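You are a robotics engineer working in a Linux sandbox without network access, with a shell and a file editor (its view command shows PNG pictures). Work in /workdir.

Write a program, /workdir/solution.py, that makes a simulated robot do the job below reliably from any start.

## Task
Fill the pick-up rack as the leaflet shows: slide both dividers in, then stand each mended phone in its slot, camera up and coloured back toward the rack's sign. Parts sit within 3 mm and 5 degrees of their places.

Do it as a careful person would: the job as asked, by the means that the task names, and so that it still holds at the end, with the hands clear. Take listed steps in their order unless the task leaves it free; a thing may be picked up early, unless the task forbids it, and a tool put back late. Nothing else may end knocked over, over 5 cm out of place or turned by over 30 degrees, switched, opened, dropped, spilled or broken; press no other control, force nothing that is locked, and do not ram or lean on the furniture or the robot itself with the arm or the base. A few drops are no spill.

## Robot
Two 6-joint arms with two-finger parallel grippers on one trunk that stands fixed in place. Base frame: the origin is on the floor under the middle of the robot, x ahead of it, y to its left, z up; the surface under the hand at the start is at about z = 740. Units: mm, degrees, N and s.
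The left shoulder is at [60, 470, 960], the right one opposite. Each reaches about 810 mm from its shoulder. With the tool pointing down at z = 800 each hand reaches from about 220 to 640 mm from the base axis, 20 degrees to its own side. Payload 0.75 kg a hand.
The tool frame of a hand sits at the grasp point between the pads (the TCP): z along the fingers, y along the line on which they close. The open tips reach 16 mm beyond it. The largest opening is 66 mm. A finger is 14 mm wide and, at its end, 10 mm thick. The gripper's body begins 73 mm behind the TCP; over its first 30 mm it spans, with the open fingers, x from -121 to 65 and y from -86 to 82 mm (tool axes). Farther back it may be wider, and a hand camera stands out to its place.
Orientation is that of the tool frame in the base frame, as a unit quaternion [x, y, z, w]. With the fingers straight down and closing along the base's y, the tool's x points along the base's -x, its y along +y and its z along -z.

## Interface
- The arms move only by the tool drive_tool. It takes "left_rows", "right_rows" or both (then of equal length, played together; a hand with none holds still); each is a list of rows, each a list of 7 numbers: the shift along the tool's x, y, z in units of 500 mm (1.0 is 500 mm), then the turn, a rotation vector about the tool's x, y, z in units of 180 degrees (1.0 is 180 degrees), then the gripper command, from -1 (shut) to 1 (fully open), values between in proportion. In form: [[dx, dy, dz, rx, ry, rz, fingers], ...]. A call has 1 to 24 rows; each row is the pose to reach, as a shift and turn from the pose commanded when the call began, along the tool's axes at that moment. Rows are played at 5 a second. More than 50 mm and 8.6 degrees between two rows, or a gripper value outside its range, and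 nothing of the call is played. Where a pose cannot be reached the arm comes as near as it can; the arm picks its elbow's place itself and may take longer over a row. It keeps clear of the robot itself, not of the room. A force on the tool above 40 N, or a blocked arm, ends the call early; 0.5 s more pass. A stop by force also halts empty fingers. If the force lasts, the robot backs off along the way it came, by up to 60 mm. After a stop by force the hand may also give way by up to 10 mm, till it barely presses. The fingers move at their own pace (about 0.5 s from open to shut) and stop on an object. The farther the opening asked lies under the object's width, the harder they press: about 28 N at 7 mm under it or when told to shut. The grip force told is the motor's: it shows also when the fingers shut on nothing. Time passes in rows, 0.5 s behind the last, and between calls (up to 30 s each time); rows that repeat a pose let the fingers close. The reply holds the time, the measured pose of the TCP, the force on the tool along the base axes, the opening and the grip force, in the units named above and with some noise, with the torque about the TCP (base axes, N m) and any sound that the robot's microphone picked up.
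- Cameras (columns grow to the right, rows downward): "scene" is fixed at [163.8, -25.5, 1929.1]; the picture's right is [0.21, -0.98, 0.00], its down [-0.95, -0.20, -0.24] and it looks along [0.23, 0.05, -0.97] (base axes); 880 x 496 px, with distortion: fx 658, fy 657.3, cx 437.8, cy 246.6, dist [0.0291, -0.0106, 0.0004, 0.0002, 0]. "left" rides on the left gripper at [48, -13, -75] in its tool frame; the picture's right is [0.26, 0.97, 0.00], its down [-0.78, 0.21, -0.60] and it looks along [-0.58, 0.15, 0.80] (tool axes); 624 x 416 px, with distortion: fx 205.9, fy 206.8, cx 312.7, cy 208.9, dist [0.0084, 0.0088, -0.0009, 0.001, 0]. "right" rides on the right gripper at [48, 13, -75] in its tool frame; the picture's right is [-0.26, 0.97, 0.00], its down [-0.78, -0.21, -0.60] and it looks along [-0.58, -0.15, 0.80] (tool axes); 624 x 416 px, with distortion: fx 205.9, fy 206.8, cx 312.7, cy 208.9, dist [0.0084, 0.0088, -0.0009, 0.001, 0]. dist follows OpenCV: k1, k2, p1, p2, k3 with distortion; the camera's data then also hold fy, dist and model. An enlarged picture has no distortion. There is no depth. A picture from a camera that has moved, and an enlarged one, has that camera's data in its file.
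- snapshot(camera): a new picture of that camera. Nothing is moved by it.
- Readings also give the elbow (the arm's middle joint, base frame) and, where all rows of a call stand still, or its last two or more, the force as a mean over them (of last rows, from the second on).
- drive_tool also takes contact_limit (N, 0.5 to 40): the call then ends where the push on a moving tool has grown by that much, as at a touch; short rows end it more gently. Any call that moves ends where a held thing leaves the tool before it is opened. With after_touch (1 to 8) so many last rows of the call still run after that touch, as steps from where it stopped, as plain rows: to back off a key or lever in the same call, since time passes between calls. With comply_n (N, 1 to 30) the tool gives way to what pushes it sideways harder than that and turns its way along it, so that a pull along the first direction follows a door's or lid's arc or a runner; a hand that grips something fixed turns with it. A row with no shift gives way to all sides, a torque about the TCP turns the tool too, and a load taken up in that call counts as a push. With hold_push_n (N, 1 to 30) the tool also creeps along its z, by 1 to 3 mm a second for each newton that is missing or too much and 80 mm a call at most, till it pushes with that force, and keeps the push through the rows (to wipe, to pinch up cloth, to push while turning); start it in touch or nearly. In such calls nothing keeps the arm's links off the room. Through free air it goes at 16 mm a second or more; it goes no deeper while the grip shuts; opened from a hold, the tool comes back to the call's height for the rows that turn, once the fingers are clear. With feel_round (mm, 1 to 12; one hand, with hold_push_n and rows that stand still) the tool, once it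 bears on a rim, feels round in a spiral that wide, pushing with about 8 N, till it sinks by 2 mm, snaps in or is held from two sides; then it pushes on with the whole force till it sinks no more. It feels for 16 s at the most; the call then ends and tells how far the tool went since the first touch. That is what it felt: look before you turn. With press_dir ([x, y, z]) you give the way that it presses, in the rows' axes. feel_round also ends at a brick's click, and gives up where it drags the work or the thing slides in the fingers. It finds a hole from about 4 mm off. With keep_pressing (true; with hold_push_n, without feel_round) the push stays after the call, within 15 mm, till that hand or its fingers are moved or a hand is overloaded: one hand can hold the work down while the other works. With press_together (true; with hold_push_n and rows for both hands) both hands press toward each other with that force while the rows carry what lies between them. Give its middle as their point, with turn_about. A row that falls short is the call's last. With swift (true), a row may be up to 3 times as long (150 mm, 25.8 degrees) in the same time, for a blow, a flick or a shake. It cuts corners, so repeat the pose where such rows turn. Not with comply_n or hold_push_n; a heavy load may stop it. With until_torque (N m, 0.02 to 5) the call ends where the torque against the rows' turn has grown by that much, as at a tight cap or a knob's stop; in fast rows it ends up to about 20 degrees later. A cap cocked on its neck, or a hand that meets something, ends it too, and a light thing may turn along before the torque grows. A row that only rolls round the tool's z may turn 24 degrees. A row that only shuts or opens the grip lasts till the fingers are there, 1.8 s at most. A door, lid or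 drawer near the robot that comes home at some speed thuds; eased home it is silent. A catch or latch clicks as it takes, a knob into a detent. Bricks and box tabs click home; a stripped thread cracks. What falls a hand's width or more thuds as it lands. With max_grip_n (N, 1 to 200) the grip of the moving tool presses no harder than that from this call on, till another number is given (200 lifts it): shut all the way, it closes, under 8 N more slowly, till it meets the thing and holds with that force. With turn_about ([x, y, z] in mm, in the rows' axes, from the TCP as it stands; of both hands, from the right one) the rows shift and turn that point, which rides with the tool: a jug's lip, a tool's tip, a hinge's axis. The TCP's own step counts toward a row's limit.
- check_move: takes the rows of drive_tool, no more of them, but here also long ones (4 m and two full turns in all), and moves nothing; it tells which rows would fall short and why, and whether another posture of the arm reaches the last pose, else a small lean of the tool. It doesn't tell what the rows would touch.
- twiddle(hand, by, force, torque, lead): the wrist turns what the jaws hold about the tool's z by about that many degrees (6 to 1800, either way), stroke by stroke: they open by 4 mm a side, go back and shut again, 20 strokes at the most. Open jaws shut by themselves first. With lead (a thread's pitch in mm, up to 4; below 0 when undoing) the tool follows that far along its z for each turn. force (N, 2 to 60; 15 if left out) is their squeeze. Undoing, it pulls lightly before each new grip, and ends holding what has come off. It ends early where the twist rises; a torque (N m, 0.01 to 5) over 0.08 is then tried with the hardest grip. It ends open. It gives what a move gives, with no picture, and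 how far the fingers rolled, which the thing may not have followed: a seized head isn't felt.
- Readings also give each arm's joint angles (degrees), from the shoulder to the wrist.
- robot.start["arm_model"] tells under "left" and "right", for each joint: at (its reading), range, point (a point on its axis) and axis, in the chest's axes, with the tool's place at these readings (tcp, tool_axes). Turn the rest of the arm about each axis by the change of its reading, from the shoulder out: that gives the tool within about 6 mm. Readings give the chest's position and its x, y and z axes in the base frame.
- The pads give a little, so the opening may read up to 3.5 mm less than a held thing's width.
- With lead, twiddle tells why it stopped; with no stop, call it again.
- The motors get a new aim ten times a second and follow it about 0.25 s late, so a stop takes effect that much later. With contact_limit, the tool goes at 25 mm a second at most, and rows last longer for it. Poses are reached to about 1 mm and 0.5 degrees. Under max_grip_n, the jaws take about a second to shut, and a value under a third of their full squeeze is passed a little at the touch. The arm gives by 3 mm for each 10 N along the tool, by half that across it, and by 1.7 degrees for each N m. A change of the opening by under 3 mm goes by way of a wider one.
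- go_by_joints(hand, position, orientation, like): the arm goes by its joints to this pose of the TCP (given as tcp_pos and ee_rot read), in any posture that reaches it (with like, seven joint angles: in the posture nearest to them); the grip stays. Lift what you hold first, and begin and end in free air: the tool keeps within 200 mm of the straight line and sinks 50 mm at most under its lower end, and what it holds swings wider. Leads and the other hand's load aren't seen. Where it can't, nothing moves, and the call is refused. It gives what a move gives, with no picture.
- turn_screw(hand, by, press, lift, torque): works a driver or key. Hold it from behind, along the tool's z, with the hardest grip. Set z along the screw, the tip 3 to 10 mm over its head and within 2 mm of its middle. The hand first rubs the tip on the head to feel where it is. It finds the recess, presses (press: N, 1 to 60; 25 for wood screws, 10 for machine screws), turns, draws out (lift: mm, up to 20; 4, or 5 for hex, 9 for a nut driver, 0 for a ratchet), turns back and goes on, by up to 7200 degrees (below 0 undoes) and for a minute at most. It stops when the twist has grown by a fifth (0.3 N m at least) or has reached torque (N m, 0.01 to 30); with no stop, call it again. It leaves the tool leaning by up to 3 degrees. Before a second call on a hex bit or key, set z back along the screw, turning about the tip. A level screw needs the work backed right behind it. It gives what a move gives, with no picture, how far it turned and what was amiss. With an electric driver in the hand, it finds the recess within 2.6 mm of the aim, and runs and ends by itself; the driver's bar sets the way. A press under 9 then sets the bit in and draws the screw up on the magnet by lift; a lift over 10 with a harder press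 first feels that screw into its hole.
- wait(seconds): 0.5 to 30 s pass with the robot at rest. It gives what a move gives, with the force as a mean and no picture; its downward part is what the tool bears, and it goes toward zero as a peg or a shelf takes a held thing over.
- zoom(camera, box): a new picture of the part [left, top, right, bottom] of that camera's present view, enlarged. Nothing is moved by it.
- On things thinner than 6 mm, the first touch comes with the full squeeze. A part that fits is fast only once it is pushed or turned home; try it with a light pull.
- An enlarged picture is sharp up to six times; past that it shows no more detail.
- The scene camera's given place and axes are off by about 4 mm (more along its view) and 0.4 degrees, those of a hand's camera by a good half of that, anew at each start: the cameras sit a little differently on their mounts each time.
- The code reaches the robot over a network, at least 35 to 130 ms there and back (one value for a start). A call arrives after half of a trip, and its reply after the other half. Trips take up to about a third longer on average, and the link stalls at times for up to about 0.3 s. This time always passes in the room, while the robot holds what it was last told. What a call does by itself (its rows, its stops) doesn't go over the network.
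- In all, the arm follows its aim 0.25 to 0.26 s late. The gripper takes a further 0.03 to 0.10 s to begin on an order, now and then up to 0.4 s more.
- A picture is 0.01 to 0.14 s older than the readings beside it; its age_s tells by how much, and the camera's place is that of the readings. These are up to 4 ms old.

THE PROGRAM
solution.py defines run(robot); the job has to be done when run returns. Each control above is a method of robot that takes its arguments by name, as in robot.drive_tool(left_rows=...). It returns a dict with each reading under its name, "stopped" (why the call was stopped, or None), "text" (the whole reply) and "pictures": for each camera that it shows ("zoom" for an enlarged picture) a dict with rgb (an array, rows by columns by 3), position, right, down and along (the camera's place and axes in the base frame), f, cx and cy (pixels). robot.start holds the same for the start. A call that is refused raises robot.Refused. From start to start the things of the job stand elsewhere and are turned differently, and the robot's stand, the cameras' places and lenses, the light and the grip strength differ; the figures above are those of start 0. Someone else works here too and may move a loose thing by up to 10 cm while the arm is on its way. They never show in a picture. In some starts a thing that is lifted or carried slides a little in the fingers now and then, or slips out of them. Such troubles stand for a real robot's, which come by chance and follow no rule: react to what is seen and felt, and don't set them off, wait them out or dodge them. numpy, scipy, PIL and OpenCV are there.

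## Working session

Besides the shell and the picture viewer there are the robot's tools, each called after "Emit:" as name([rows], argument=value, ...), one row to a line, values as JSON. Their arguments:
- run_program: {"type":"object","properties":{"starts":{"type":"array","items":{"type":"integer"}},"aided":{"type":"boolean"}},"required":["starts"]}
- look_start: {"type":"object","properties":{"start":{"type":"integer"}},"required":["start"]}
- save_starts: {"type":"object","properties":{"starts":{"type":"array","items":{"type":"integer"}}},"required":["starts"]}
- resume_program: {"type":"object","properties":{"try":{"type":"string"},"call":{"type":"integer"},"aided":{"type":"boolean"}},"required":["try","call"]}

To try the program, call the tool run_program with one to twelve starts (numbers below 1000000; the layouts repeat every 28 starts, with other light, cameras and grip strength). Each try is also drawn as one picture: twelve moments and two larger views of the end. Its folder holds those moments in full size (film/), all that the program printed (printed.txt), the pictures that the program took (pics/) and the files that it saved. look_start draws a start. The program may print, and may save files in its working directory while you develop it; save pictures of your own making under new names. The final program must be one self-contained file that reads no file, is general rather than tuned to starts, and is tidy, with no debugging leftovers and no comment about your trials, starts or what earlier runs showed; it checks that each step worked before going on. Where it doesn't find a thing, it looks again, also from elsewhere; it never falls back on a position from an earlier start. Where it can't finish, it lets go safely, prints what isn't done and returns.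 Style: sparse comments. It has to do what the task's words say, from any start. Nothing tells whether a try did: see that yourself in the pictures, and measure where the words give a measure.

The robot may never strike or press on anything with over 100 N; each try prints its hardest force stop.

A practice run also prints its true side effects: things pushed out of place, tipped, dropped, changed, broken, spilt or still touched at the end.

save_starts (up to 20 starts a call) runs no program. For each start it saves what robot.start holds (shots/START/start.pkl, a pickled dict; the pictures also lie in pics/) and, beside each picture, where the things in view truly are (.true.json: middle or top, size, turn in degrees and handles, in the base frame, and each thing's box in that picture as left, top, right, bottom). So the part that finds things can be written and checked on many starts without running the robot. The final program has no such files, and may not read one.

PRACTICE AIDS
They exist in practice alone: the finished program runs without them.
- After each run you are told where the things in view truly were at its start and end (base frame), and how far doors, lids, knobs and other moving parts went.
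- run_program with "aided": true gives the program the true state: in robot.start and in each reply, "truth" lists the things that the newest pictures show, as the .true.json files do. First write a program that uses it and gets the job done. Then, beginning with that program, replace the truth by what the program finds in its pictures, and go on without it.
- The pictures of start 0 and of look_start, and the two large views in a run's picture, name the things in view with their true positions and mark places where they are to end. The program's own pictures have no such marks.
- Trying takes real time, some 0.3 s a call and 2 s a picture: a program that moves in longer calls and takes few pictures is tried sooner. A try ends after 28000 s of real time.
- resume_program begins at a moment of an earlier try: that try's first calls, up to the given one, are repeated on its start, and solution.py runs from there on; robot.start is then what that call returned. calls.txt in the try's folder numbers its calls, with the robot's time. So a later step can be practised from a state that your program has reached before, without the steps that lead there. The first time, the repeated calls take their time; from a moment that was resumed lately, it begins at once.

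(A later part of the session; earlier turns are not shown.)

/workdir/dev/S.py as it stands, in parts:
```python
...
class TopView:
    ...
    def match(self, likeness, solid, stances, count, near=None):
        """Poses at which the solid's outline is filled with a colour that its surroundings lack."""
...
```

```bash
cd /workdir/runs/014_start1; ls | head -20; grep -v '^  f0[0-2]' dbg.txt | cut -c1-190 | head -150
```

```text
calls.txt
dbg.txt
f001_c005.jpg
f002_c005.jpg
f003_c006.jpg
f004_c006.jpg
f005_c007.jpg
f006_c008.jpg
f007_c008.jpg
f008_c009.jpg
f009_c009.jpg
f010_c010.jpg
f011_c010.jpg
f012_c011.jpg
f013_c012.jpg
f014_c013.jpg
f015_c014.jpg
f016_c015.jpg
f017_c016.jpg
f018_c016.jpg
    go c0-1 right at [ 290. -700. 1030.] q [-46.  -5. 103.   1.  83.  -1.] off [-1.1  0.3  4.6 -1.5  0.6 -0.4] w 66.1
    go c1-2 left at [ 290.  700. 1030.] q [ 46.  -5. 103.  -1.  83.   1.] off [-0.6 -1.3  8.   1.2  1.2  0.1] w 66.0
  f030 c22 scene right divider q 0.23 col 0.6 d [ 2.3 -3.2  1.2 -0.1  0.2 -1.8] err [ 165.  -312.4    1.2] yaw 149.2 (tilt 0/2)
  f031 c23 scene right divider q 0.21 col 0.7 d [ 0.4  1.3  0.8  0.1 -0.  -4.8] err [  88.2 -312.8    0.8] yaw -30.8 (tilt 0/2)
  f032 c23 scene right divider q 0.23 col 0.7 d [-0.5 -0.   0.2 -0.1 -0.  -4.8] err [  86.9 -313.     0.2] yaw 149.2 (tilt 0/2)
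  f033 c24 scene right divider q 0.22 col 0.9 d [-1.6 -0.  -0.7  0.  -0.  -1.9] err [ -25.6 -313.4   -0.7] yaw -30.9 (tilt 0/2)
  f034 c24 scene right divider q 0.23 col 0.9 d [ 1.6  0.  -0.7 -0.   0.  -1.9] err [ -25.6 -313.4   -0.7] yaw 149.1 (tilt 0/2)
 > calibrate 24 t 8.6 right rack 
    grip c24 right 66.0 w 66.1 0.1
    go c24-25 right at [ 490.4 -267.8 1007.7] q [25. 18. 74.  1. 81.  2.] off [-0.2  4.9 -8.3 -0.3 -1.2  0.5] w 66.1
  f036 c27 right rack q 0.77 d [-14.9   1.7   0.1   0.9   2.5   1.7] err [-2.7 13.8  1.1] yaw 2.2 (tilt 3/0)
    go c27-28 right at [ 405.6 -301.6  971.2] q [ 29. -11. 125. -10.  33. -61.] off [-0.7 -1.4 -3.6  0.1 -0.5  0.3] w 66.1
  f038 c30 right rack q 0.81 d [ 0.2 -2.7 -2.2 -0.2 -0.1 -0.2] err [-2.2 -3.5 -1.7] yaw 0.2 (tilt 0/0)
    go c30-31 right at [ 421.3 -409.5  912.3] q [ -16.    6.  133.   75.   54. -115.] off [ 2.5  6.   4.1 -1.8  0.5  1.1] w 66.1
  f040 c33 right rack q 0.83 d [ 0.9 -0.4  2.4 -0.  -0.2 -0.7] err [-0.5 -3.6  2.1] yaw -0.4 (tilt 0/0)
    go c33-34 right at [ 544.6 -436.6  911.2] q [ -15.   42.   70.   51.   93. -122.] off [ 1.5 -0.6  1.7  0.2  0.4 -0.3] w 66.1
  f041 c35 right rack q 0.82 d [-0.1  3.1  0.9  0.3  0.1  0.1] err [1.4 0.5 2.8] yaw 0.1 (tilt 0/0)
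    go c35-36 right at [ 372.9 -199.5  940.6] q [ 62.  11. 114. -55.  64. -77.] off [ 4.3  0.6 -4.1  0.4  0.8  0.5] w 66.1
  f042 c37 right rack q 0.85 d [ 4.2 -1.1 -0.4  0.  -0.3  0.3] err [ 1.8 -4.   0.9] yaw 0.5 (tilt 0/0)
 > calibrate 37 t 45.2 left white phone 
    go c37-39 right at [ 290. -700. 1030.] q [-47.  -5. 103.   5.  82.  -4.] off [-4.4  1.   6.3 -1.4  0.9 -0.3] w 66.1
    grip c39 left 66.0 w 66.0 0.1
    go c39-40 left at [371.8 209.1 883. ] q [-40.  16. 101.   1.  62.  -0.] off [ -5.    0.2 -10.5  -0.6  -1.7  -0.1] w 66.0
  f044 c42 left white phone q 0.95 col 0.1 plain 0.99 end 4.77 d [ 2.6  3.  -0.7  1.7 -0.1 -3.1] err [ 6.  -4.1 -2.7] yaw -3.3 (tilt 2/0)
    go c42-43 left at [393.6 150.  862.4] q [-49.  51.  52.  12. 107. -96.] off [-0.4  0.1 -1.7 -0.  -0.4  0.3] w 66.0
  f046 c45 left white phone q 0.79 col 0.1 plain 0.99 end 4.94 d [-1.6 -2.5 -4.6 -0.3  0.1  0.4] err [ 1.2 -0.2 -7.8] yaw -0.1 (tilt 1/0)
    go c45-46 left at [341.1 256.1 872.1] q [ -31.    1.  129.  -19.   33. -135.] off [ 1.3  0.6 -4.6 -0.2  0.6  0.4] w 66.0
  f048 c48 left white phone q 0.94 col 0.2 plain 0.99 end 4.85 d [ 1.4 -3.8  0.6 -0.8  0.6 -0.9] err [-2.7  0.4 -4.1] yaw -0.7 (tilt 2/0)
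    go c48-49 left at [394.8 280.7 859.1] q [ -14.   23.  108.  -36.   65. -125.] off [-4.2  1.   5.7  0.1 -0.9 -0.4] w 66.0
  f049 c50 left white phone q 0.91 col 0.2 plain 0.89 end 4.89 d [ 1.7 -3.9 -2.6 -0.5 -0.  -0.2] err [-5.1 -1.3 -4.7] yaw -0.4 (tilt 1/0)
    go c50-52 left at [345.6 294.3 852.7] q [-10.   7. 139. -69.  40. 112.] off [-2.1 -0.9 -1.2  0.  -0.2 -0. ] w 66.0
  f050 c53 left white phone q 0.67 col 0.2 plain 1.00 end 4.36 d [-2.1  4.3 -0.1  0.5 -0.2  0.4] err [ 1.2 -1.  -0.7] yaw 0.3 (tilt 1/0)
  f051 c53 left white phone q 0.67 col 0.2 plain 1.00 end 4.36 d [-2.   4.3 -0.2  0.6 -0.3  0.5] err [ 1.2 -1.1 -0.8] yaw 0.3 (tilt 1/0)
 > pick 53 t 75.3 right divider
    go c53-54 left at [ 290.  700. 1030.] q [ 45.  -5. 103.   0.  82.   2.] off [-0.6  0.9  8.3  0.8  1.6 -1. ] w 66.0
    go c54-55 right at [ 406.4 -215.2  899. ] q [ 15.  27.  97.  52.  78. -55.] off [-0.1  3.4 -4.1  0.6  0.1 -0.1] w 66.1
  f052 c56 right right divider q 0.61 col 0.2 d [-2.6 -2.5 -1.5 -0.1  1.2 -1. ] err [-1.4  0.7  0.4] yaw -1.4 (tilt 2/2)
  f053 c56 right right divider q 0.26 col 0.2 d [ 1.7  2.4 -0.4  0.2 -0.1 -0.5] err [-1.3  0.8  1.5] yaw 179.1 (tilt 3/2)
    grip c57 right 26.0 w 25.8 0.0
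    go c57-58 right at [355.7 -99.7 913.7] q [51. 25. 82.  1. 72. 20.] off [ 0.  -0.2 -4.5 -0.1 -0.7  0.2] w 25.8
  f054 c59 right right divider q 0.81 col 0.6 d [ 2.   1.6  1.1 -0.2 -0.9  1.1] err [0.7 0.6 1.5] yaw -0.4 (tilt 3/2)
    line c60 right at [357.7 -98.6 880.7] off [-0.2  0.4 -0.   0.1 -0.1 -0.1] F [2.4 2.5 5.3] w 25.8
  f055 c61 right right divider q 0.77 col 0.4 d [-0.5 -0.8  1.5  1.1 -0.5 -0.1] err [-1.4  0.9  2.9] yaw -0.5 (tilt 3/2)
    line c62 right at [354.4 -99.2 872.5] off [1.6 0.6 2.  0.1 0.4 0.2] F [12.9 15.  -2.1] w 25.8
    line c63 right at [ 355.6 -100.1  846.5] off [ 0.6  0.8 -1.2  0.1  0.2 -0.2] F [1.4 2.4 5.8] w 25.8
    grip c64 right 0 w 2.4 21.8
  HOLD right flat final tip [-0.  20.3 84.2] dir [  0.  -0. -10.] q [52. 31. 87. -0. 62. 21.]
    line c65 right at [354.5 -98.7 892.1] off [-0.8 -0.4  0.8  0.1 -0.2  0.1] F [ 0.9 -0.3 -9.2] w 2.4 foot [-250.   -95.6   43. ]
  f056 c66 right right divider q 0.86 col 0.4 d [ 0.8 -2.9  1.1 -1.7 -0.6  0. ] err [-3.3  1.1  1.7] yaw -0.2 (tilt 4/3)
 > insert 66 t 94.7 right divider
    go c66-67 right at [ 558.6 -284.2  958.8] q [ 19.  36.  56.   4.  86. -10.] off [-2.   1.9  2.1 -0.6 -0.1 -0.1] w 2.4
  f057 c68 right right divider q 0.76 col 0.8 d [-0.  -0.7  0.2 -0.4  0.   0.2] err [-1.3  1.1  2.7] yaw -0.1 (tilt 1/1)
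  f058 c69 right rack q 0.72 d [-2.4  1.7 -1.3 -0.   0.1 -0.2] err [ 1.3  2.5 -0.3] yaw 0.4 (tilt 0/0)
    line c70 right at [ 559.  -281.8  938.6] off [ 1.4 -1.1  2.4 -0.   0.3  0.1] F [23.3  6.1  1.6] w 2.4 foot [ 1.1 -1.4 88.7]
    line c71 right at [ 559.  -281.8  938.6] off [ 1.2 -0.7  1.5  0.   0.2  0.2] F [ 0.  -1.1 -6.4] w 2.4 foot [ 0.7 -1.1 89.5]
    line c72 right at [ 559.  -281.8  920.6] off [ -3.4   0.  -12.1   0.3  -1.    0.3] F [11.8  2.4 19.1] w 2.4 foot [ 0.5  5.2 84.8]
    line c73 right at [ 559.  -281.8  957.6] off [-0.9 -0.3 -3.9  0.2 -0.4 -0. ] F [-4.5 -1.  -8.9] w 2.4 foot [  0.8   2.2 113.8]
Trying again: the right divider does not go in.
 > recover 73 t 102.5
    go c73-74 right at [ 361.6 -137.3  996.2] q [48. 18. 78. -0. 84. -9.] off [ 0.   0.3 -1.   0.4 -0.2 -0.1] w 2.4
  f059 c76 scene rack q 0.81 d [-1.2 -2.3  3.5 -0.1  0.2  0.1] err [-1.3  2.2  3.4] yaw 0.5 (tilt 0/0)
  f060 c77 scene white phone q 0.92 col 0.4 plain 0.94 end -4.78 d [  2.   -1.6 -11.7  -0.4   0.4   0. ] err [  2.    3.  -11.7] yaw -180.0 (tilt 1/0)
  f061 c77 scene white phone q 0.92 col 0.4 plain 0.99 end 4.78 d [-0.1  0.1 -0.4  0.1  0.1 -0. ] err [  2.1   3.1 -12. ] yaw -0.0 (tilt 1/0)
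  f062 c78 scene blue phone q 0.85 col 0.5 plain 1.00 end 1.65 d [  5.9  -7.9 -14.9  -0.3   0.8  -0.5] err [  5.6   5.9 -14.9] yaw 0.5 (tilt 1/0)
  f063 c79 scene orange phone q 0.93 col 0.2 plain 0.99 end -3.41 d [ 2.3 -3.  -8.6  0.2  1.1 -0.8] err [ 1.4  0.9 -8.6] yaw -179.8 (tilt 1/0)
  f064 c79 scene orange phone q 0.93 col 0.3 plain 0.99 end 3.41 d [-0.   0.1 -0.3  0.1  0.  -0. ] err [ 1.5  0.9 -8.9] yaw 0.2 (tilt 1/0)
  f065 c80 scene green phone q 0.88 col 0.5 plain 0.99 end -1.62 d [  3.2  -3.  -12.4   0.2   0.3   0.7] err [  4.4   2.8 -12.4] yaw -179.3 (tilt 0/0)
  f066 c80 scene green phone q 0.88 col 0.5 plain 0.99 end 1.61 d [-0.1  0.2 -0.4  0.1  0.  -0. ] err [  4.6   2.8 -12.8] yaw 0.7 (tilt 0/0)
  f067 c81 scene pink phone q 0.91 col 0.6 plain 0.99 end -3.28 d [  5.3  -3.1 -11.8  -0.3   0.7  -0. ] err [  1.5   3.9 -11.8] yaw 180.0 (tilt 1/0)
  f068 c81 scene pink phone q 0.91 col 0.6 plain 0.99 end 3.28 d [-0.2  0.1 -0.5  0.1  0.1 -0. ] err [  1.6   4.1 -12.3] yaw -0.1 (tilt 1/0)
  f069 c82 scene black phone q 0.58 col 0.3 plain 0.99 end 2.88 d [-0.   2.6  3.3 -5.   2.  -2. ] err [-7.6 -1.1  3.3] yaw -2.1 (tilt 5/0)
  f070 c83 scene black phone q 0.46 col 0.6 plain 0.98 end 0.00 d [-3.3  1.1  0.7 -0.5 -0.4 -0.1] err [ 24.2 174.6   0.7] yaw -82.1 (tilt 1/0)
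  f071 c84 scene black phone q 0.16 col 0.9 plain 0.58 end -0.85 d [ -0.6   4.4  -3.1   7.  -19.7   5.2] err [-32.  110.9  -3.1] yaw 6.2 (tilt 21/0)
  f072 c85 scene black phone q 0.26 col 1.4 plain 0.04 end 0.07 d [ 1.1  0.3  7.  -0.1  2.7  0.7] err [-293.3 -423.2    7. ] yaw 38.7 (tilt 3/0)
  f073 c86 scene red phone q 0.92 col 0.3 plain 0.98 end 3.69 d [  3.5  -2.6 -11.4  -0.2   1.1  -0.9] err [  2.6   2.1 -11.4] yaw 0.1 (tilt 1/0)
  f074 c87 scene yellow phone q 0.91 col 0.9 plain 1.00 end -2.81 d [  4.3  -7.4 -12.2  -0.1   0.2   0.6] err [  4.3   3.3 -12.2] yaw -179.4 (tilt 0/0)
  f075 c87 scene yellow phone q 0.91 col 0.9 plain 1.00 end 2.81 d [-0.2  0.2 -0.5  0.   0.  -0. ] err [  4.6   3.5 -12.6] yaw 0.6 (tilt 0/0)
  f076 c88 scene left divider q 0.21 col 0.7 d [ 1.8 -1.9  0.7 -0.  -0.6 -2.8] err [ 165.8 -268.6 -151.3] yaw 124.2 (tilt 1/4)
  f077 c88 scene left divider q 0.18 col 0.7 d [-1.9  2.3  0.9  0.2  0.4 -2.8] err [ 166.1 -268.4 -151.1] yaw -55.8 (tilt 0/4)
  f078 c89 scene left divider q 0.78 col 0.4 d [ 1.  -2.6  4.1  0.2 -2.2 -0.2] err [-0.9  0.4  4.1] yaw -0.2 (tilt 2/2)
  f079 c89 scene left divider q 0.65 col 0.5 d [-2.5  8.2 -1.3 -0.4  2.9 -2.8] err [-5.4 -3.2 -1.3] yaw 177.2 (tilt 3/2)
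 > insert 89 t 105.0 right divider
    go c89-90 right at [ 556.9 -282.   960.2] q [19. 36. 56.  4. 86. -9.] off [-0.7  0.7 -0.4 -0.1  0.1 -0.3] w 2.4
  f080 c91 right right divider q 0.77 col 0.7 d [-0.1 -1.3  0.4 -0.7  0.  -0.1] err [-1.8  1.4  4.1] yaw -0.3 (tilt 1/1)
  f081 c92 right rack q 0.73 d [ 1.3  2.7 -2.3 -0.  -0.2  0. ] err [1.8 2.4 0.5] yaw 0.5 (tilt 0/0)
    line c93 right at [ 559.8 -281.5  938.9] off [-0.9  1.6 -5.1 -0.2 -0.1 -0. ] F [3.1 0.6 6.1] w 2.4 foot [-1.8  1.1 96.2]
    line c94 right at [ 559.8 -281.5  938.9] off [-0.2  1.8 -2.1 -0.3 -0.2 -0.1] F [3.4 1.7 6.6] w 2.4 foot [-2.1  0.8 93. ]
    line c95 right at [ 559.8 -281.5  950.9] off [-1.4 -0.2  0.6 -0.2 -0.1  0. ] F [-21.   -6.3  -5.7] w 2.4 foot [ -0.    1.9 102.5]
    line c96 right at [ 559.8 -281.5  938.9] off [ 0.9 -0.2 -0.5 -0.2 -0.1 -0.1] F [19.7  7.1  3.4] w 2.4 foot [ 0.  -0.4 91.5]
    line c97 right at [ 559.8 -281.5  920.9] off [ -0.7  -2.3 -11.2   0.3  -1.    0. ] F [10.7  4.2 20.5] w 2.4 foot [ 3.   2.2 83.8]
    line c98 right at [ 559.8 -281.5  957.9] off [ 2.8 -2.5  4.5  0.   0.2  0.3] F [-19.7  -5.6  -6.1] w 2.4 foot [  2.4  -2.6 105.4]
Trying again: the right divider does not go in.
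 > recover 98 t 123.1
    go c98-99 right at [ 361.3 -137.2  996.2] q [48. 18. 79. -1. 84. -9.] off [ 1.4 -3.4  4.4  0.5  0.5  0.4] w 2.4
  f082 c101 scene rack q 0.81 d [-1.1 -2.3  2.1  0.   0.2 -0. ] err [-0.8  2.2  2.6] yaw 0.5 (tilt 0/0)
  f083 c102 scene white phone q 0.92 col 0.4 plain 0.94 end -4.79 d [  2.   -1.7 -12.   -0.4   0.4   0. ] err [  2.2   3.  -12. ] yaw -180.0 (tilt 1/0)
  f084 c102 scene white phone q 0.92 col 0.4 plain 0.99 end 4.79 d [-0.1  0.1 -0.4  0.1  0.  -0. ] err [  2.3   3.1 -12.4] yaw 0.0 (tilt 1/0)
  f085 c103 scene blue phone q 0.85 col 0.5 plain 1.00 end 1.64 d [  6.   -8.  -15.2  -0.3   0.8  -0.5] err [  5.7   5.9 -15.2] yaw 0.5 (tilt 1/0)
  f086 c104 scene orange phone q 0.93 col 0.2 plain 0.99 end -3.41 d [ 2.4 -3.1 -9.   0.2  1.1 -0.8] err [ 1.6  0.9 -9. ] yaw -179.8 (tilt 1/0)
  f087 c104 scene orange phone q 0.93 col 0.3 plain 0.99 end 3.41 d [-0.1  0.1 -0.3  0.1  0.  -0. ] err [ 1.7  1.  -9.3] yaw 0.2 (tilt 1/0)
  f088 c105 scene green phone q 0.88 col 0.5 plain 0.99 end -1.61 d [  3.3  -3.3 -13.    0.2   0.3   0.8] err [  4.7   2.9 -13. ] yaw -179.2 (tilt 0/0)
  f089 c105 scene green phone q 0.88 col 0.5 plain 0.99 end 1.61 d [-0.1  0.2 -0.4  0.1  0.  -0. ] err [  4.9   3.  -13.4] yaw 0.7 (tilt 0/0)
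  f090 c106 scene pink phone q 0.91 col 0.6 plain 0.99 end -3.29 d [  5.4  -3.2 -12.2  -0.3   0.7   0. ] err [  1.6   3.9 -12.2] yaw -180.0 (tilt 1/0)
  f091 c106 scene pink phone q 0.91 col 0.6 plain 0.99 end 3.29 d [-0.2  0.1 -0.5  0.1  0.1 -0. ] err [  1.7   4.1 -12.7] yaw -0.0 (tilt 1/0)
  f092 c107 scene black phone q 0.59 col 0.3 plain 0.99 end 2.89 d [-0.   2.8  3.2 -5.   2.1 -3. ] err [-7.8 -1.2  3.2] yaw -2.1 (tilt 5/0)
  f093 c108 scene black phone q 0.47 col 0.6 plain 0.98 end 0.00 d [-3.5  1.   0.7 -0.5 -0.3 -0.1] err [ 24.  174.5   0.7] yaw -82.1 (tilt 1/0)
  f094 c109 scene black phone q 0.19 col 0.9 plain 0.58 end -0.88 d [ -0.6   5.7  -3.5   9.5 -19.9   6.1] err [-33.2 111.   -3.5] yaw 6.6 (tilt 22/0)
  f095 c110 scene black phone q 0.26 col 1.5 plain 0.03 end -1.36 d [ 1.   2.2  5.7 -1.7  3.4  0.7] err [-307.4 -431.7    5.7] yaw 38.7 (tilt 4/0)
  f096 c111 scene red phone q 0.92 col 0.3 plain 0.98 end 3.70 d [  3.5  -2.8 -11.7  -0.2   1.1  -0.9] err [  2.7   2.1 -11.7] yaw 0.1 (tilt 1/0)
  f097 c112 scene yellow phone q 0.91 col 0.9 plain 1.00 end -2.81 d [  4.4  -7.5 -12.5  -0.1   0.3   0.6] err [  4.4   3.4 -12.5] yaw -179.4 (tilt 0/0)
  f098 c112 scene yellow phone q 0.91 col 0.9 plain 1.00 end 2.81 d [-0.2  0.2 -0.5  0.   0.  -0. ] err [  4.7   3.6 -13. ] yaw 0.6 (tilt 0/0)
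  f099 c113 scene left divider q 0.21 col 0.7 d [ 2.2 -3.3  1.5 -0.1  0.3 -2.8] err [ 162.6 -263.4 -145.5] yaw 125.2 (tilt 0/5)
  f100 c113 scene left divider q 0.18 col 0.7 d [-2.2  3.5  1.7  0.1  0.2 -2.7] err [ 162.8 -263.8 -145.3] yaw -54.7 (tilt 0/5)
  f101 c114 scene left divider q 0.78 col 0.4 d [ 1.1 -2.4  4.1  0.1 -2.3 -0.2] err [-0.7  0.5  4.1] yaw -0.2 (tilt 2/2)
  f102 c114 scene left divider q 0.65 col 0.4 d [-2.5  8.3 -1.3 -0.5  2.9 -2.8] err [-5.5 -3.3 -1.4] yaw 177.2 (tilt 3/2)
 > insert 114 t 125.8 right divider
    go c114-115 right at [ 557.5 -281.9  959.6] q [19. 35. 57.  4. 85. -9.] off [ 0.4  0.7 -1.2 -0.2  0.1 -0. ] w 2.4
  f103 c116 right right divider q 0.76 col 0.7 d [-0.  -0.7  0.2 -0.4 -0.  -0.1] err [-3.6  0.2  4.1] yaw -0.5 (tilt 1/2)
  f104 c117 right rack q 0.72 d [ 0.7  0.1 -2.  -0.  -0.1  0.1] err [-0.3  1.7  0.2] yaw 0.6 (tilt 0/0)
    line c118 right at [ 558.  -282.2  938.6] off [-0.8 -0.5 -2.4 -0.3 -0.6  0.1] F [4.9 2.2 5.6] w 2.4 foot [-0.1  1.9 93.2]
    line c119 right at [ 558.  -282.2  938.6] off [ 0.7 -0.7 -1.6  0.1 -0.3  0.3] F [2.6 1.1 4.4] w 2.4 foot [ 0.7 -0.  92.5]
    line c120 right at [ 558.  -282.2  920.6] off [ -2.3  -0.8 -11.9   0.1  -1.4   0.3] F [11.7  3.2 20.4] w 2.4 foot [ 0.9  4.4 84.4]
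    line c121 right at [ 558.  -282.2  957.6] off [ 1.  -0.4  3.8 -0.   0.4  0.2] F [-20.3  -7.4  -5.3] w 2.4 foot [  0.2  -1.2 106.3]
Trying again: the right divider does not go in.
 > recover 121 t 143.7
    go c121-122 right at [ 361.2 -137.2  996.3] q [48. 18. 78. -0. 84. -9.] off [-2.  -1.1  2.   0.4  0.  -0. ] w 2.4
  f105 c124 scene rack q 0.81 d [-0.7 -0.2  1.9  0.   0.2 -0.1] err [-0.7  2.1  2.2] yaw 0.5 (tilt 0/0)
  f106 c125 scene white phone q 0.92 col 0.4 plain 0.94 end -4.78 d [  1.9  -1.7 -12.2  -0.3   0.4   0. ] err [  2.1   2.9 -12.2] yaw -180.0 (tilt 1/0)
  f107 c125 scene white phone q 0.92 col 0.4 plain 0.99 end 4.78 d [-0.1  0.1 -0.4  0.1  0.  -0. ] err [  2.2   3.  -12.6] yaw 0.0 (tilt 1/0)
  f108 c126 scene blue phone q 0.84 col 0.5 plain 1.00 end 1.65 d [  5.8  -7.9 -15.4  -0.3   0.8  -0.5] err [  5.6   5.8 -15.4] yaw 0.5 (tilt 1/0)
  f109 c127 scene orange phone q 0.93 col 0.2 plain 0.99 end -3.41 d [ 2.3 -3.1 -9.2  0.3  1.1 -0.8] err [ 1.6  0.8 -9.2] yaw -179.8 (tilt 1/0)
  f110 c127 scene orange phone q 0.93 col 0.3 plain 0.99 end 3.41 d [-0.1  0.1 -0.3  0.1  0.1 -0. ] err [ 1.7  0.9 -9.6] yaw 0.2 (tilt 1/0)
  f111 c128 scene green phone q 0.88 col 0.5 plain 0.99 end -1.60 d [  3.3  -5.3 -12.4   0.3   0.3   0.8] err [  4.2   2.7 -12.4] yaw -179.2 (tilt 0/0)
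  f112 c128 scene green phone q 0.88 col 0.5 plain 0.99 end 1.59 d [-0.1  0.2 -0.4  0.1  0.  -0. ] err [  4.4   2.7 -12.8] yaw 0.8 (tilt 0/0)
  f113 c129 scene pink phone q 0.91 col 0.6 plain 0.99 end -3.28 d [  5.2  -3.1 -12.5  -0.3   0.7   0. ] err [  1.5   3.8 -12.5] yaw -180.0 (tilt 1/0)
  f114 c129 scene pink phone q 0.91 col 0.6 plain 0.99 end 3.28 d [-0.2  0.1 -0.5  0.1  0.1 -0. ] err [  1.7   4.  -12.9] yaw -0.0 (tilt 1/0)
  f115 c130 scene black phone q 0.58 col 0.3 plain 0.99 end 2.89 d [ 0.1  2.5  2.4 -5.   2.  -2. ] err [-7.5 -1.1  2.4] yaw -2.1 (tilt 5/0)
  f116 c131 scene black phone q 0.47 col 0.6 plain 0.98 end 0.00 d [-1.3  0.7  0.7 -0.6 -0.3 -0.1] err [ 23.7 174.2   0.7] yaw -82.1 (tilt 1/0)
  f117 c132 scene black phone q 0.28 col 0.9 plain 0.58 end -1.39 d [ -0.8   3.4  -4.6   7.7 -21.6   3.4] err [-30.9 110.2  -4.6] yaw 9.0 (tilt 23/0)
  f118 c133 scene black phone q 0.25 col 1.9 plain 0.03 end -1.48 d [ 0.7  2.7  4.2 -3.7 -3.9  1.1] err [-307.7 -432.2    4.2] yaw 39.2 (tilt 5/0)
  f119 c134 scene red phone q 0.92 col 0.3 plain 0.98 end 3.70 d [  3.5  -2.8 -12.   -0.2   1.1  -0.9] err [  2.7   2.  -12. ] yaw 0.1 (tilt 1/0)
  f120 c135 scene yellow phone q 0.91 col 0.9 plain 1.00 end -2.81 d [  4.3  -7.4 -12.8  -0.1   0.3   0.6] err [  4.4   3.4 -12.8] yaw -179.4 (tilt 0/0)
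  f121 c135 scene yellow phone q 0.91 col 0.9 plain 1.00 end 2.81 d [-0.2  0.3 -0.6  0.1  0.1 -0. ] err [  4.7   3.5 -13.3] yaw 0.6 (tilt 0/0)
  f122 c136 scene left divider q 0.21 col 0.7 d [ 2.1 -2.2  0.9 -0.  -0.6 -2.8] err [ 165.1 -268.4 -147.1] yaw 124.2 (tilt 1/4)
  f123 c136 scene left divider q 0.19 col 0.6 d [-2.3  4.1  2.2  0.1  0.6 -2.7] err [ 166.9 -268.  -145.9] yaw -55.7 (tilt 1/4)
  f124 c137 scene left divider q 0.54 col 0.4 d [-0.1 -1.6  2.2 -0.1  2.3 -1.8] err [9.8 6.  2.1] yaw 177.2 (tilt 2/2)
  f125 c137 scene left divider q 0.75 col 0.3 d [ 0.1 -7.1  0.5  0.4 -2.3  0.9] err [2.  1.5 0.5] yaw -0.1 (tilt 2/2)
 > insert 137 t 146.2 right divider
    go c137-138 right at [ 557.6 -282.   959.2] q [19. 35. 57.  4. 85. -9.] off [ 0.6  0.2  0.6 -0.3  0.4  0.2] w 2.4
  f126 c139 right right divider q 0.76 col 0.8 d [-0.1 -0.4  0.1 -0.2  0.  -0. ] err [-3.5  0.2  4. ] yaw -0.6 (tilt 1/2)
```

View /workdir/runs/014_start1/film.png

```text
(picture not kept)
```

```bash
cd /workdir/dev; cat mont.py; cat > v.sh <<'E'
# compact trace: v.sh run from to
grep -v ' scene ' /workdir/runs/$1/dbg.txt | sed -e 's/  */ /g' -e 's/\[ /[/g' -e 's/ \]/]/g' -e 's/\. / /g' -e 's/\.\]/]/g' | awk -v a=$2 -v b=$3 '{ if (match($0, / c[0-9]+/)) c = substr($0, RSTART+2, RLENGTH-2)+0; if (c >= a && c <= b) print }' | cut -c1-${4:-170}
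E
sh v.sh 014_start1 138 215
```

```text
import sys,cv2,numpy as np
def mont(files,out,cols=2,w=880):
    ims=[]
    for f in files:
        im=cv2.imread(f) if isinstance(f,str) else f
        im=cv2.resize(im,(w,int(im.shape[0]*w/im.shape[1])),interpolation=cv2.INTER_AREA)
        if isinstance(f,str): cv2.putText(im,f.split('/')[-1][:-4],(5,16),0,.55,(0,0,255),1)
        ims.append(im)
    h=max(i.shape[0] for i in ims)
    ims=[np.vstack([i,np.zeros((h-i.shape[0],w,3),np.uint8)]) for i in ims]
    while len(ims)%cols: ims.append(np.zeros_like(ims[0]))
    cv2.imwrite(out,np.vstack([np.hstack(ims[i:i+cols]) for i in range(0,len(ims),cols)]))
if __name__=='__main__':
    mont(sys.argv[3:],'/workdir/pics/m.png',int(sys.argv[1]),int(sys.argv[2]))
 f126 c139 right right divider q 0.76 col 0.8 d [-0.1 -0.4 0.1 -0.2 0 -0] err [-3.5 0.2 4] yaw -0.6 (tilt 1/2)
 f127 c140 right rack q 0.72 d [1.2 1.8 -1.8 0.1 -0.3 -0] err [1.3 2 0.1] yaw 0.5 (tilt 0/0)
 line c141 right at [559.3 -281.8 938.7] off [-1 -0.2 -0.6 -0.1 -0.3 0.2] F [4.3 1.9 5.8] w 2.4 foot [0.3 1.8 91.5]
 line c142 right at [559.3 -281.8 938.7] off [0.6 -1.5 3 -0.2 -0.1 0.2] F [7.5 2.2 5.1] w 2.4 foot [1.2 0.1 87.9]
 line c143 right at [559.3 -281.8 950.7] off [2.8 -1.2 4.5 -0.3 0.7 0.1] F [-0.4 -0.8 -7.9] w 2.4 foot [1 -3.3 98.7]
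 line c144 right at [559.3 -281.8 938.7] off [0.5 0.9 -1.9 -0.2 -0.1 -0.1] F [22.8 7.1 2.7] w 2.4 foot [-0.9 -0.1 92.8]
 line c145 right at [559.3 -281.8 920.7] off [-2.7 1.4 -10.7 0.3 -1.1 -0.2] F [12.1 2.9 18.2] w 2.4 foot [-0.4 4.4 83.4]
 line c146 right at [559.3 -281.8 957.7] off [1.1 0.8 5.3 0.2 0.9 -0.1] F [-21.9 -7.8 -4.8] w 2.4 foot [-0.2 -1.9 105.1]
Trying again: the right divider does not go in.
 > recover 146 t 165.5
 go c146-147 right at [361.1 -137.2 996.3] q [48 18 78 -1 84 -9] off [0.8 -2.2 -1.8 0.8 -0.3 -0] w 2.4
 > insert 162 t 167.9 right divider
 go c162-163 right at [557.9 -281.8 958.9] q [19 35 58 4 83 -9] off [-0.5 2.2 0.8 0 -0.2 0.1] w 2.4
 f149 c164 right right divider q 0.77 col 0.7 d [0.2 0.9 -0.3 0.5 -0.1 0.1] err [-2.1 2.3 3.1] yaw -0.6 (tilt 1/2)
 f150 c165 right rack q 0.73 d [-0.1 2.6 -1.8 0.1 -0.1 -0.1] err [1.8 3.4 -0.2] yaw 0.4 (tilt 0/0)
 line c166 right at [559.8 -280.7 938.3] off [0.2 -0.5 -0.9 -0.2 -0 0.1] F [-5.7 -2.3 2.3] w 2.4 foot [0.2 0.2 91.8]
 line c167 right at [559.8 -280.7 920.3] off [-1.8 -0.7 -12.5 -0.1 -0.7 0.2] F [12.6 2.6 19.2] w 2.4 foot [0.7 2.8 85.2]
 line c168 right at [559.8 -280.7 957.3] off [-0.7 1.5 -1.1 -0.4 -0.1 0] F [-3.7 -1.5 -8.7] w 2.4 foot [-2.1 1.3 111.1]
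Trying again: the right divider does not go in.
 > recover 168 t 184.8
 go c168-169 right at [361.1 -137.3 996.4] q [48 18 77 -0 84 -9] off [-1.5 0.3 -1.3 0.1 0 0.1] w 2.4
 > insert 184 t 187.3 right divider
 go c184-185 right at [558 -281.9 958.7] q [19 35 58 5 84 -9] off [0.9 0.2 1.2 -0.4 -0.2 0.1] w 2.4
 f172 c186 right right divider q 0.77 col 0.7 d [-0 0.3 -0.1 0.3 0 0.1] err [-1.9 0.9 3.4] yaw 0.4 (tilt 1/2)
 f173 c187 right rack q 0.73 d [0.8 1.7 -1.1 0 -0.1 -0] err [1.7 2.3 0.2] yaw 0.4 (tilt 0/0)
 line c188 right at [559.9 -281.7 938.7] off [1.1 -0.4 2 -0.5 0.8 0.1] F [4 2 5.1] w 2.4 foot [-0.5 -2.1 89.3]
 line c189 right at [559.9 -281.7 938.7] off [1.2 -2 5.2 -0.1 0.8 -0.2] F [23.2 6.8 0.3] w 2.4 foot [2 -2 86.1]
 line c190 right at [559.9 -281.7 950.7] off [-1.9 -1.3 -6.6 0.3 -0.8 0.3] F [0.7 -0.7 -9.5] w 2.4 foot [1.8 3.4 109.3]
 line c191 right at [559.9 -281.7 938.7] off [2.4 0.7 2.6 0.1 0.3 0.2] F [3.2 0.5 5.8] w 2.4 foot [-0.5 -2.5 88.4]
 line c192 right at [559.9 -281.7 938.7] off [-1.4 1.1 0.8 -0.2 -0.1 0.1] F [-22.3 -6.1 -5.1] w 2.4 foot [-1.5 1.9 90.3]
 line c193 right at [559.9 -281.7 950.7] off [-0.5 0.7 -3.4 -0.1 -0.2 -0.3] F [-1.2 -0.1 -7.9] w 2.4 foot [-0.6 1.1 106.4]
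 line c194 right at [559.9 -281.7 938.7] off [1.5 -1.6 -0 0.3 0.3 -0] F [3.4 2.1 5.6] w 2.4 foot [2.1 -1.8 91.1]
 line c195 right at [559.9 -281.7 938.7] off [-0.6 -0.6 0.8 -0 -0.1 0.3] F [-20.9 -7.1 -3.1] w 2.4 foot [0.5 1.1 90.2]
 line c196 right at [559.9 -281.7 920.7] off [-1.9 -0.4 -11.7 0.2 -1.2 0.3] F [12.1 3.4 20.7] w 2.4 foot [0.7 3.8 84.2]
 line c197 right at [559.9 -281.7 957.7] off [0.8 -1 8.3 -0 0.7 -0] F [-15.6 -6.5 -6.8] w 2.4 foot [0.9 -1.4 102]
Trying again: the right divider does not go in.
 > recover 197 t 211.0
 go c197-198 right at [361 -137.3 996.4] q [48 17 79 -1 84 -9] off [1.1 -0.9 -1.6 0.8 -0.4 -0.3] w 2.4
 > insert 213 t 213.8 right divider
 go c213-214 right at [558.3 -281.9 958.6] q [19 36 57 4 85 -9] off [0.8 -0.2 4.1 -0.4 0.5 -0.2] w 2.4
 f195 c215 right right divider q 0.77 col 0.7 d [0 0.6 -0.1 0.5 -0 0] err [-4.4 0.5 2.6] yaw -0.3 (tilt 0/1)
```

```bash
cd /workdir/dev; sh v.sh 014_start1 216 236; sh v.sh 014_start1 236 420 | grep -E 'CHECK|Trying|HOLD| > '; cd ../runs/014_start1; python3 ../../dev/mont.py 2 760 f057* f058* f126* f127*
```

```text
 f196 c216 right rack q 0.72 d [0.1 -0.8 -1.6 -0 -0.1 0.1] err [-0.8 1.8 -0.3] yaw 0.6 (tilt 0/0)
 line c217 right at [557.8 -282 938.1] off [-1 -1.2 -2.5 -0.3 -0.4 0] F [0.7 1 5.9] w 2.4 foot [0.8 1.9 93.4]
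 line c218 right at [557.8 -282 938.1] off [-0.3 -0.2 1.6 -0.1 0.2 0.1] F [-10.7 -4.8 0.1] w 2.4 foot [0.1 0.2 89.5]
 line c219 right at [557.8 -282 920.1] off [0.5 -0.4 -0.2 -0 0.4 -0] F [5.2 1.2 5.2] w 2.4 foot [0.5 -1.1 73.4]
 line c220 right at [557.8 -282 875.4] off [0.7 -0.1 -3 0.2 0.2 -0] F [2.9 -0.2 6.9] w 2.4 foot [0.5 -1.2 31.4]
 line c221 right at [557.8 -282 851.1] off [0.4 0 -2.1 0.3 0.3 0] F [2.5 -0.9 6.1] w 2.4 foot [0.5 -1 6.2]
 > seat 221 t 233.7 right divider
 f197 c222 right right divider q 0.76 col 0.9 d [0.5 -0.6 0.5 -0.2 -0.3 -0.1] err [-1.7 1.3 3.5] yaw -0.5 (tilt 1/0)
 f198 c223 right rack q 0.71 d [0.6 1.1 -0.4 0.2 0.1 -0.1] err [0.4 1.6 -0.6] yaw 0.5 (tilt 0/0)
 line c224 right at [558.9 -282.2 850.4] off [1.4 -0.1 -3.1 0.4 0.5 0.1] F [0.2 -0.1 8] w 2.4 foot [0.7 -2.4 7.3]
 line c225 right at [558.9 -282.2 850.4] off [1.4 -0.3 -3.1 0.1 0.3 -0.2] F [-6.3 -4 7.3] w 2.4 foot [0.5 -2.1 7.1]
 line c226 right at [558.9 -282.2 860.4] off [0.3 -0.5 4 0 0.6 -0] F [-3.7 -2.1 -8.4] w 2.4 foot [0.5 -1 10.3]
 line c227 right at [558.9 -282.2 850.4] off [-0 -0.5 -5.2 -0 0.1 0.1] F [21.1 6.4 -1.6] w 2.4 foot [0.5 -0.3 9.2]
 line c228 right at [558.9 -282.2 850.4] off [0 0.7 -1.7 -0.1 -0 0.1] F [3.5 1.2 6] w 2.4 foot [-1 0 5.7]
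 line c229 right at [558.9 -282.2 844.4] off [-1.3 -0.4 -6.9 0 -0.1 0] F [1.6 0.5 13.2] w 2.4 foot [0.5 1.2 4.9]
 f199 c230 right right divider q 0.77 col 0.8 d [0.7 -1.9 0.7 -1.1 -0.3 0.2] err [-1.9 0.9 4.7] yaw -0.2 (tilt 1/0)
 f200 c231 right rack q 0.71 d [-0.4 2.2 0.7 -0.1 -0 0.7] err [0.2 2.1 0.2] yaw 0.2 (tilt 0/0)
 line c232 right at [561.1 -280.2 850.9] off [0.7 -1.4 -1.7 0.4 0.4 0.1] F [20.6 6 -0.6] w 2.4 foot [2.1 -1.5 5.8]
 line c233 right at [561.1 -280.2 844.9] off [-1.4 -0.3 -6.8 0.3 -0.1 -0.3] F [3.5 0.4 15.6] w 2.4 foot [1.1 1.1 4.8]
 f201 c234 right right divider q 0.77 col 0.7 d [0.3 -1.5 0.7 -0.8 -0.2 -0.1] err [-2.5 0.5 4.8] yaw -0.8 (tilt 0/0)
 f202 c235 right rack q 0.70 d [0 1.2 0.1 0.1 -0 0.5] err [0.1 1.6 0.4] yaw -0.3 (tilt 0/0)
 line c236 right at [562.3 -279.3 850.8] off [0.4 -0.6 -1.2 0.3 0.3 0.1] F [19.8 5.2 0.4] w 2.4 foot [1.1 -1 5.3]
 CHECK right divider [-0.7 -3.5 0] 3.6 mm 0.2 deg TRUE [-1 -0.1 0] tilt 0
 > straighten 243 t 247.2 right divider
 CHECK right divider [-0.7 -3.5 0.2] 3.5 mm 0.2 deg TRUE [-1 -0.1 0] tilt 0
 HOLD right flat final tip [0 20.4 80.8] dir [-0 -0 -10] q [20 43 66 3 71 -10]
 > seat 251 t 254.9 right divider
 CHECK right divider [-0.4 0.6 0.1] 0.7 mm 0.1 deg TRUE [-0.7 0.8 0] tilt 0
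 > pick 276 t 271.2 left divider
 HOLD right flat final tip [0 20 82.9] dir [-0 0 -10] q [56 33 83 -0 63 25]
 > insert 288 t 285.2 left divider
 > seat 295 t 293.9 left divider
Trying again: the left divider does not go home.
 > recover 329 t 320.4
 > insert 343 t 322.7 left divider
 > seat 351 t 340.6 left divider
Trying again: the left divider does not go home.
 > recover 374 t 358.3
 > insert 388 t 360.6 left divider
Trying again: the left divider does not go in.
 > recover 395 t 377.1
 > insert 411 t 379.4 left divider
```

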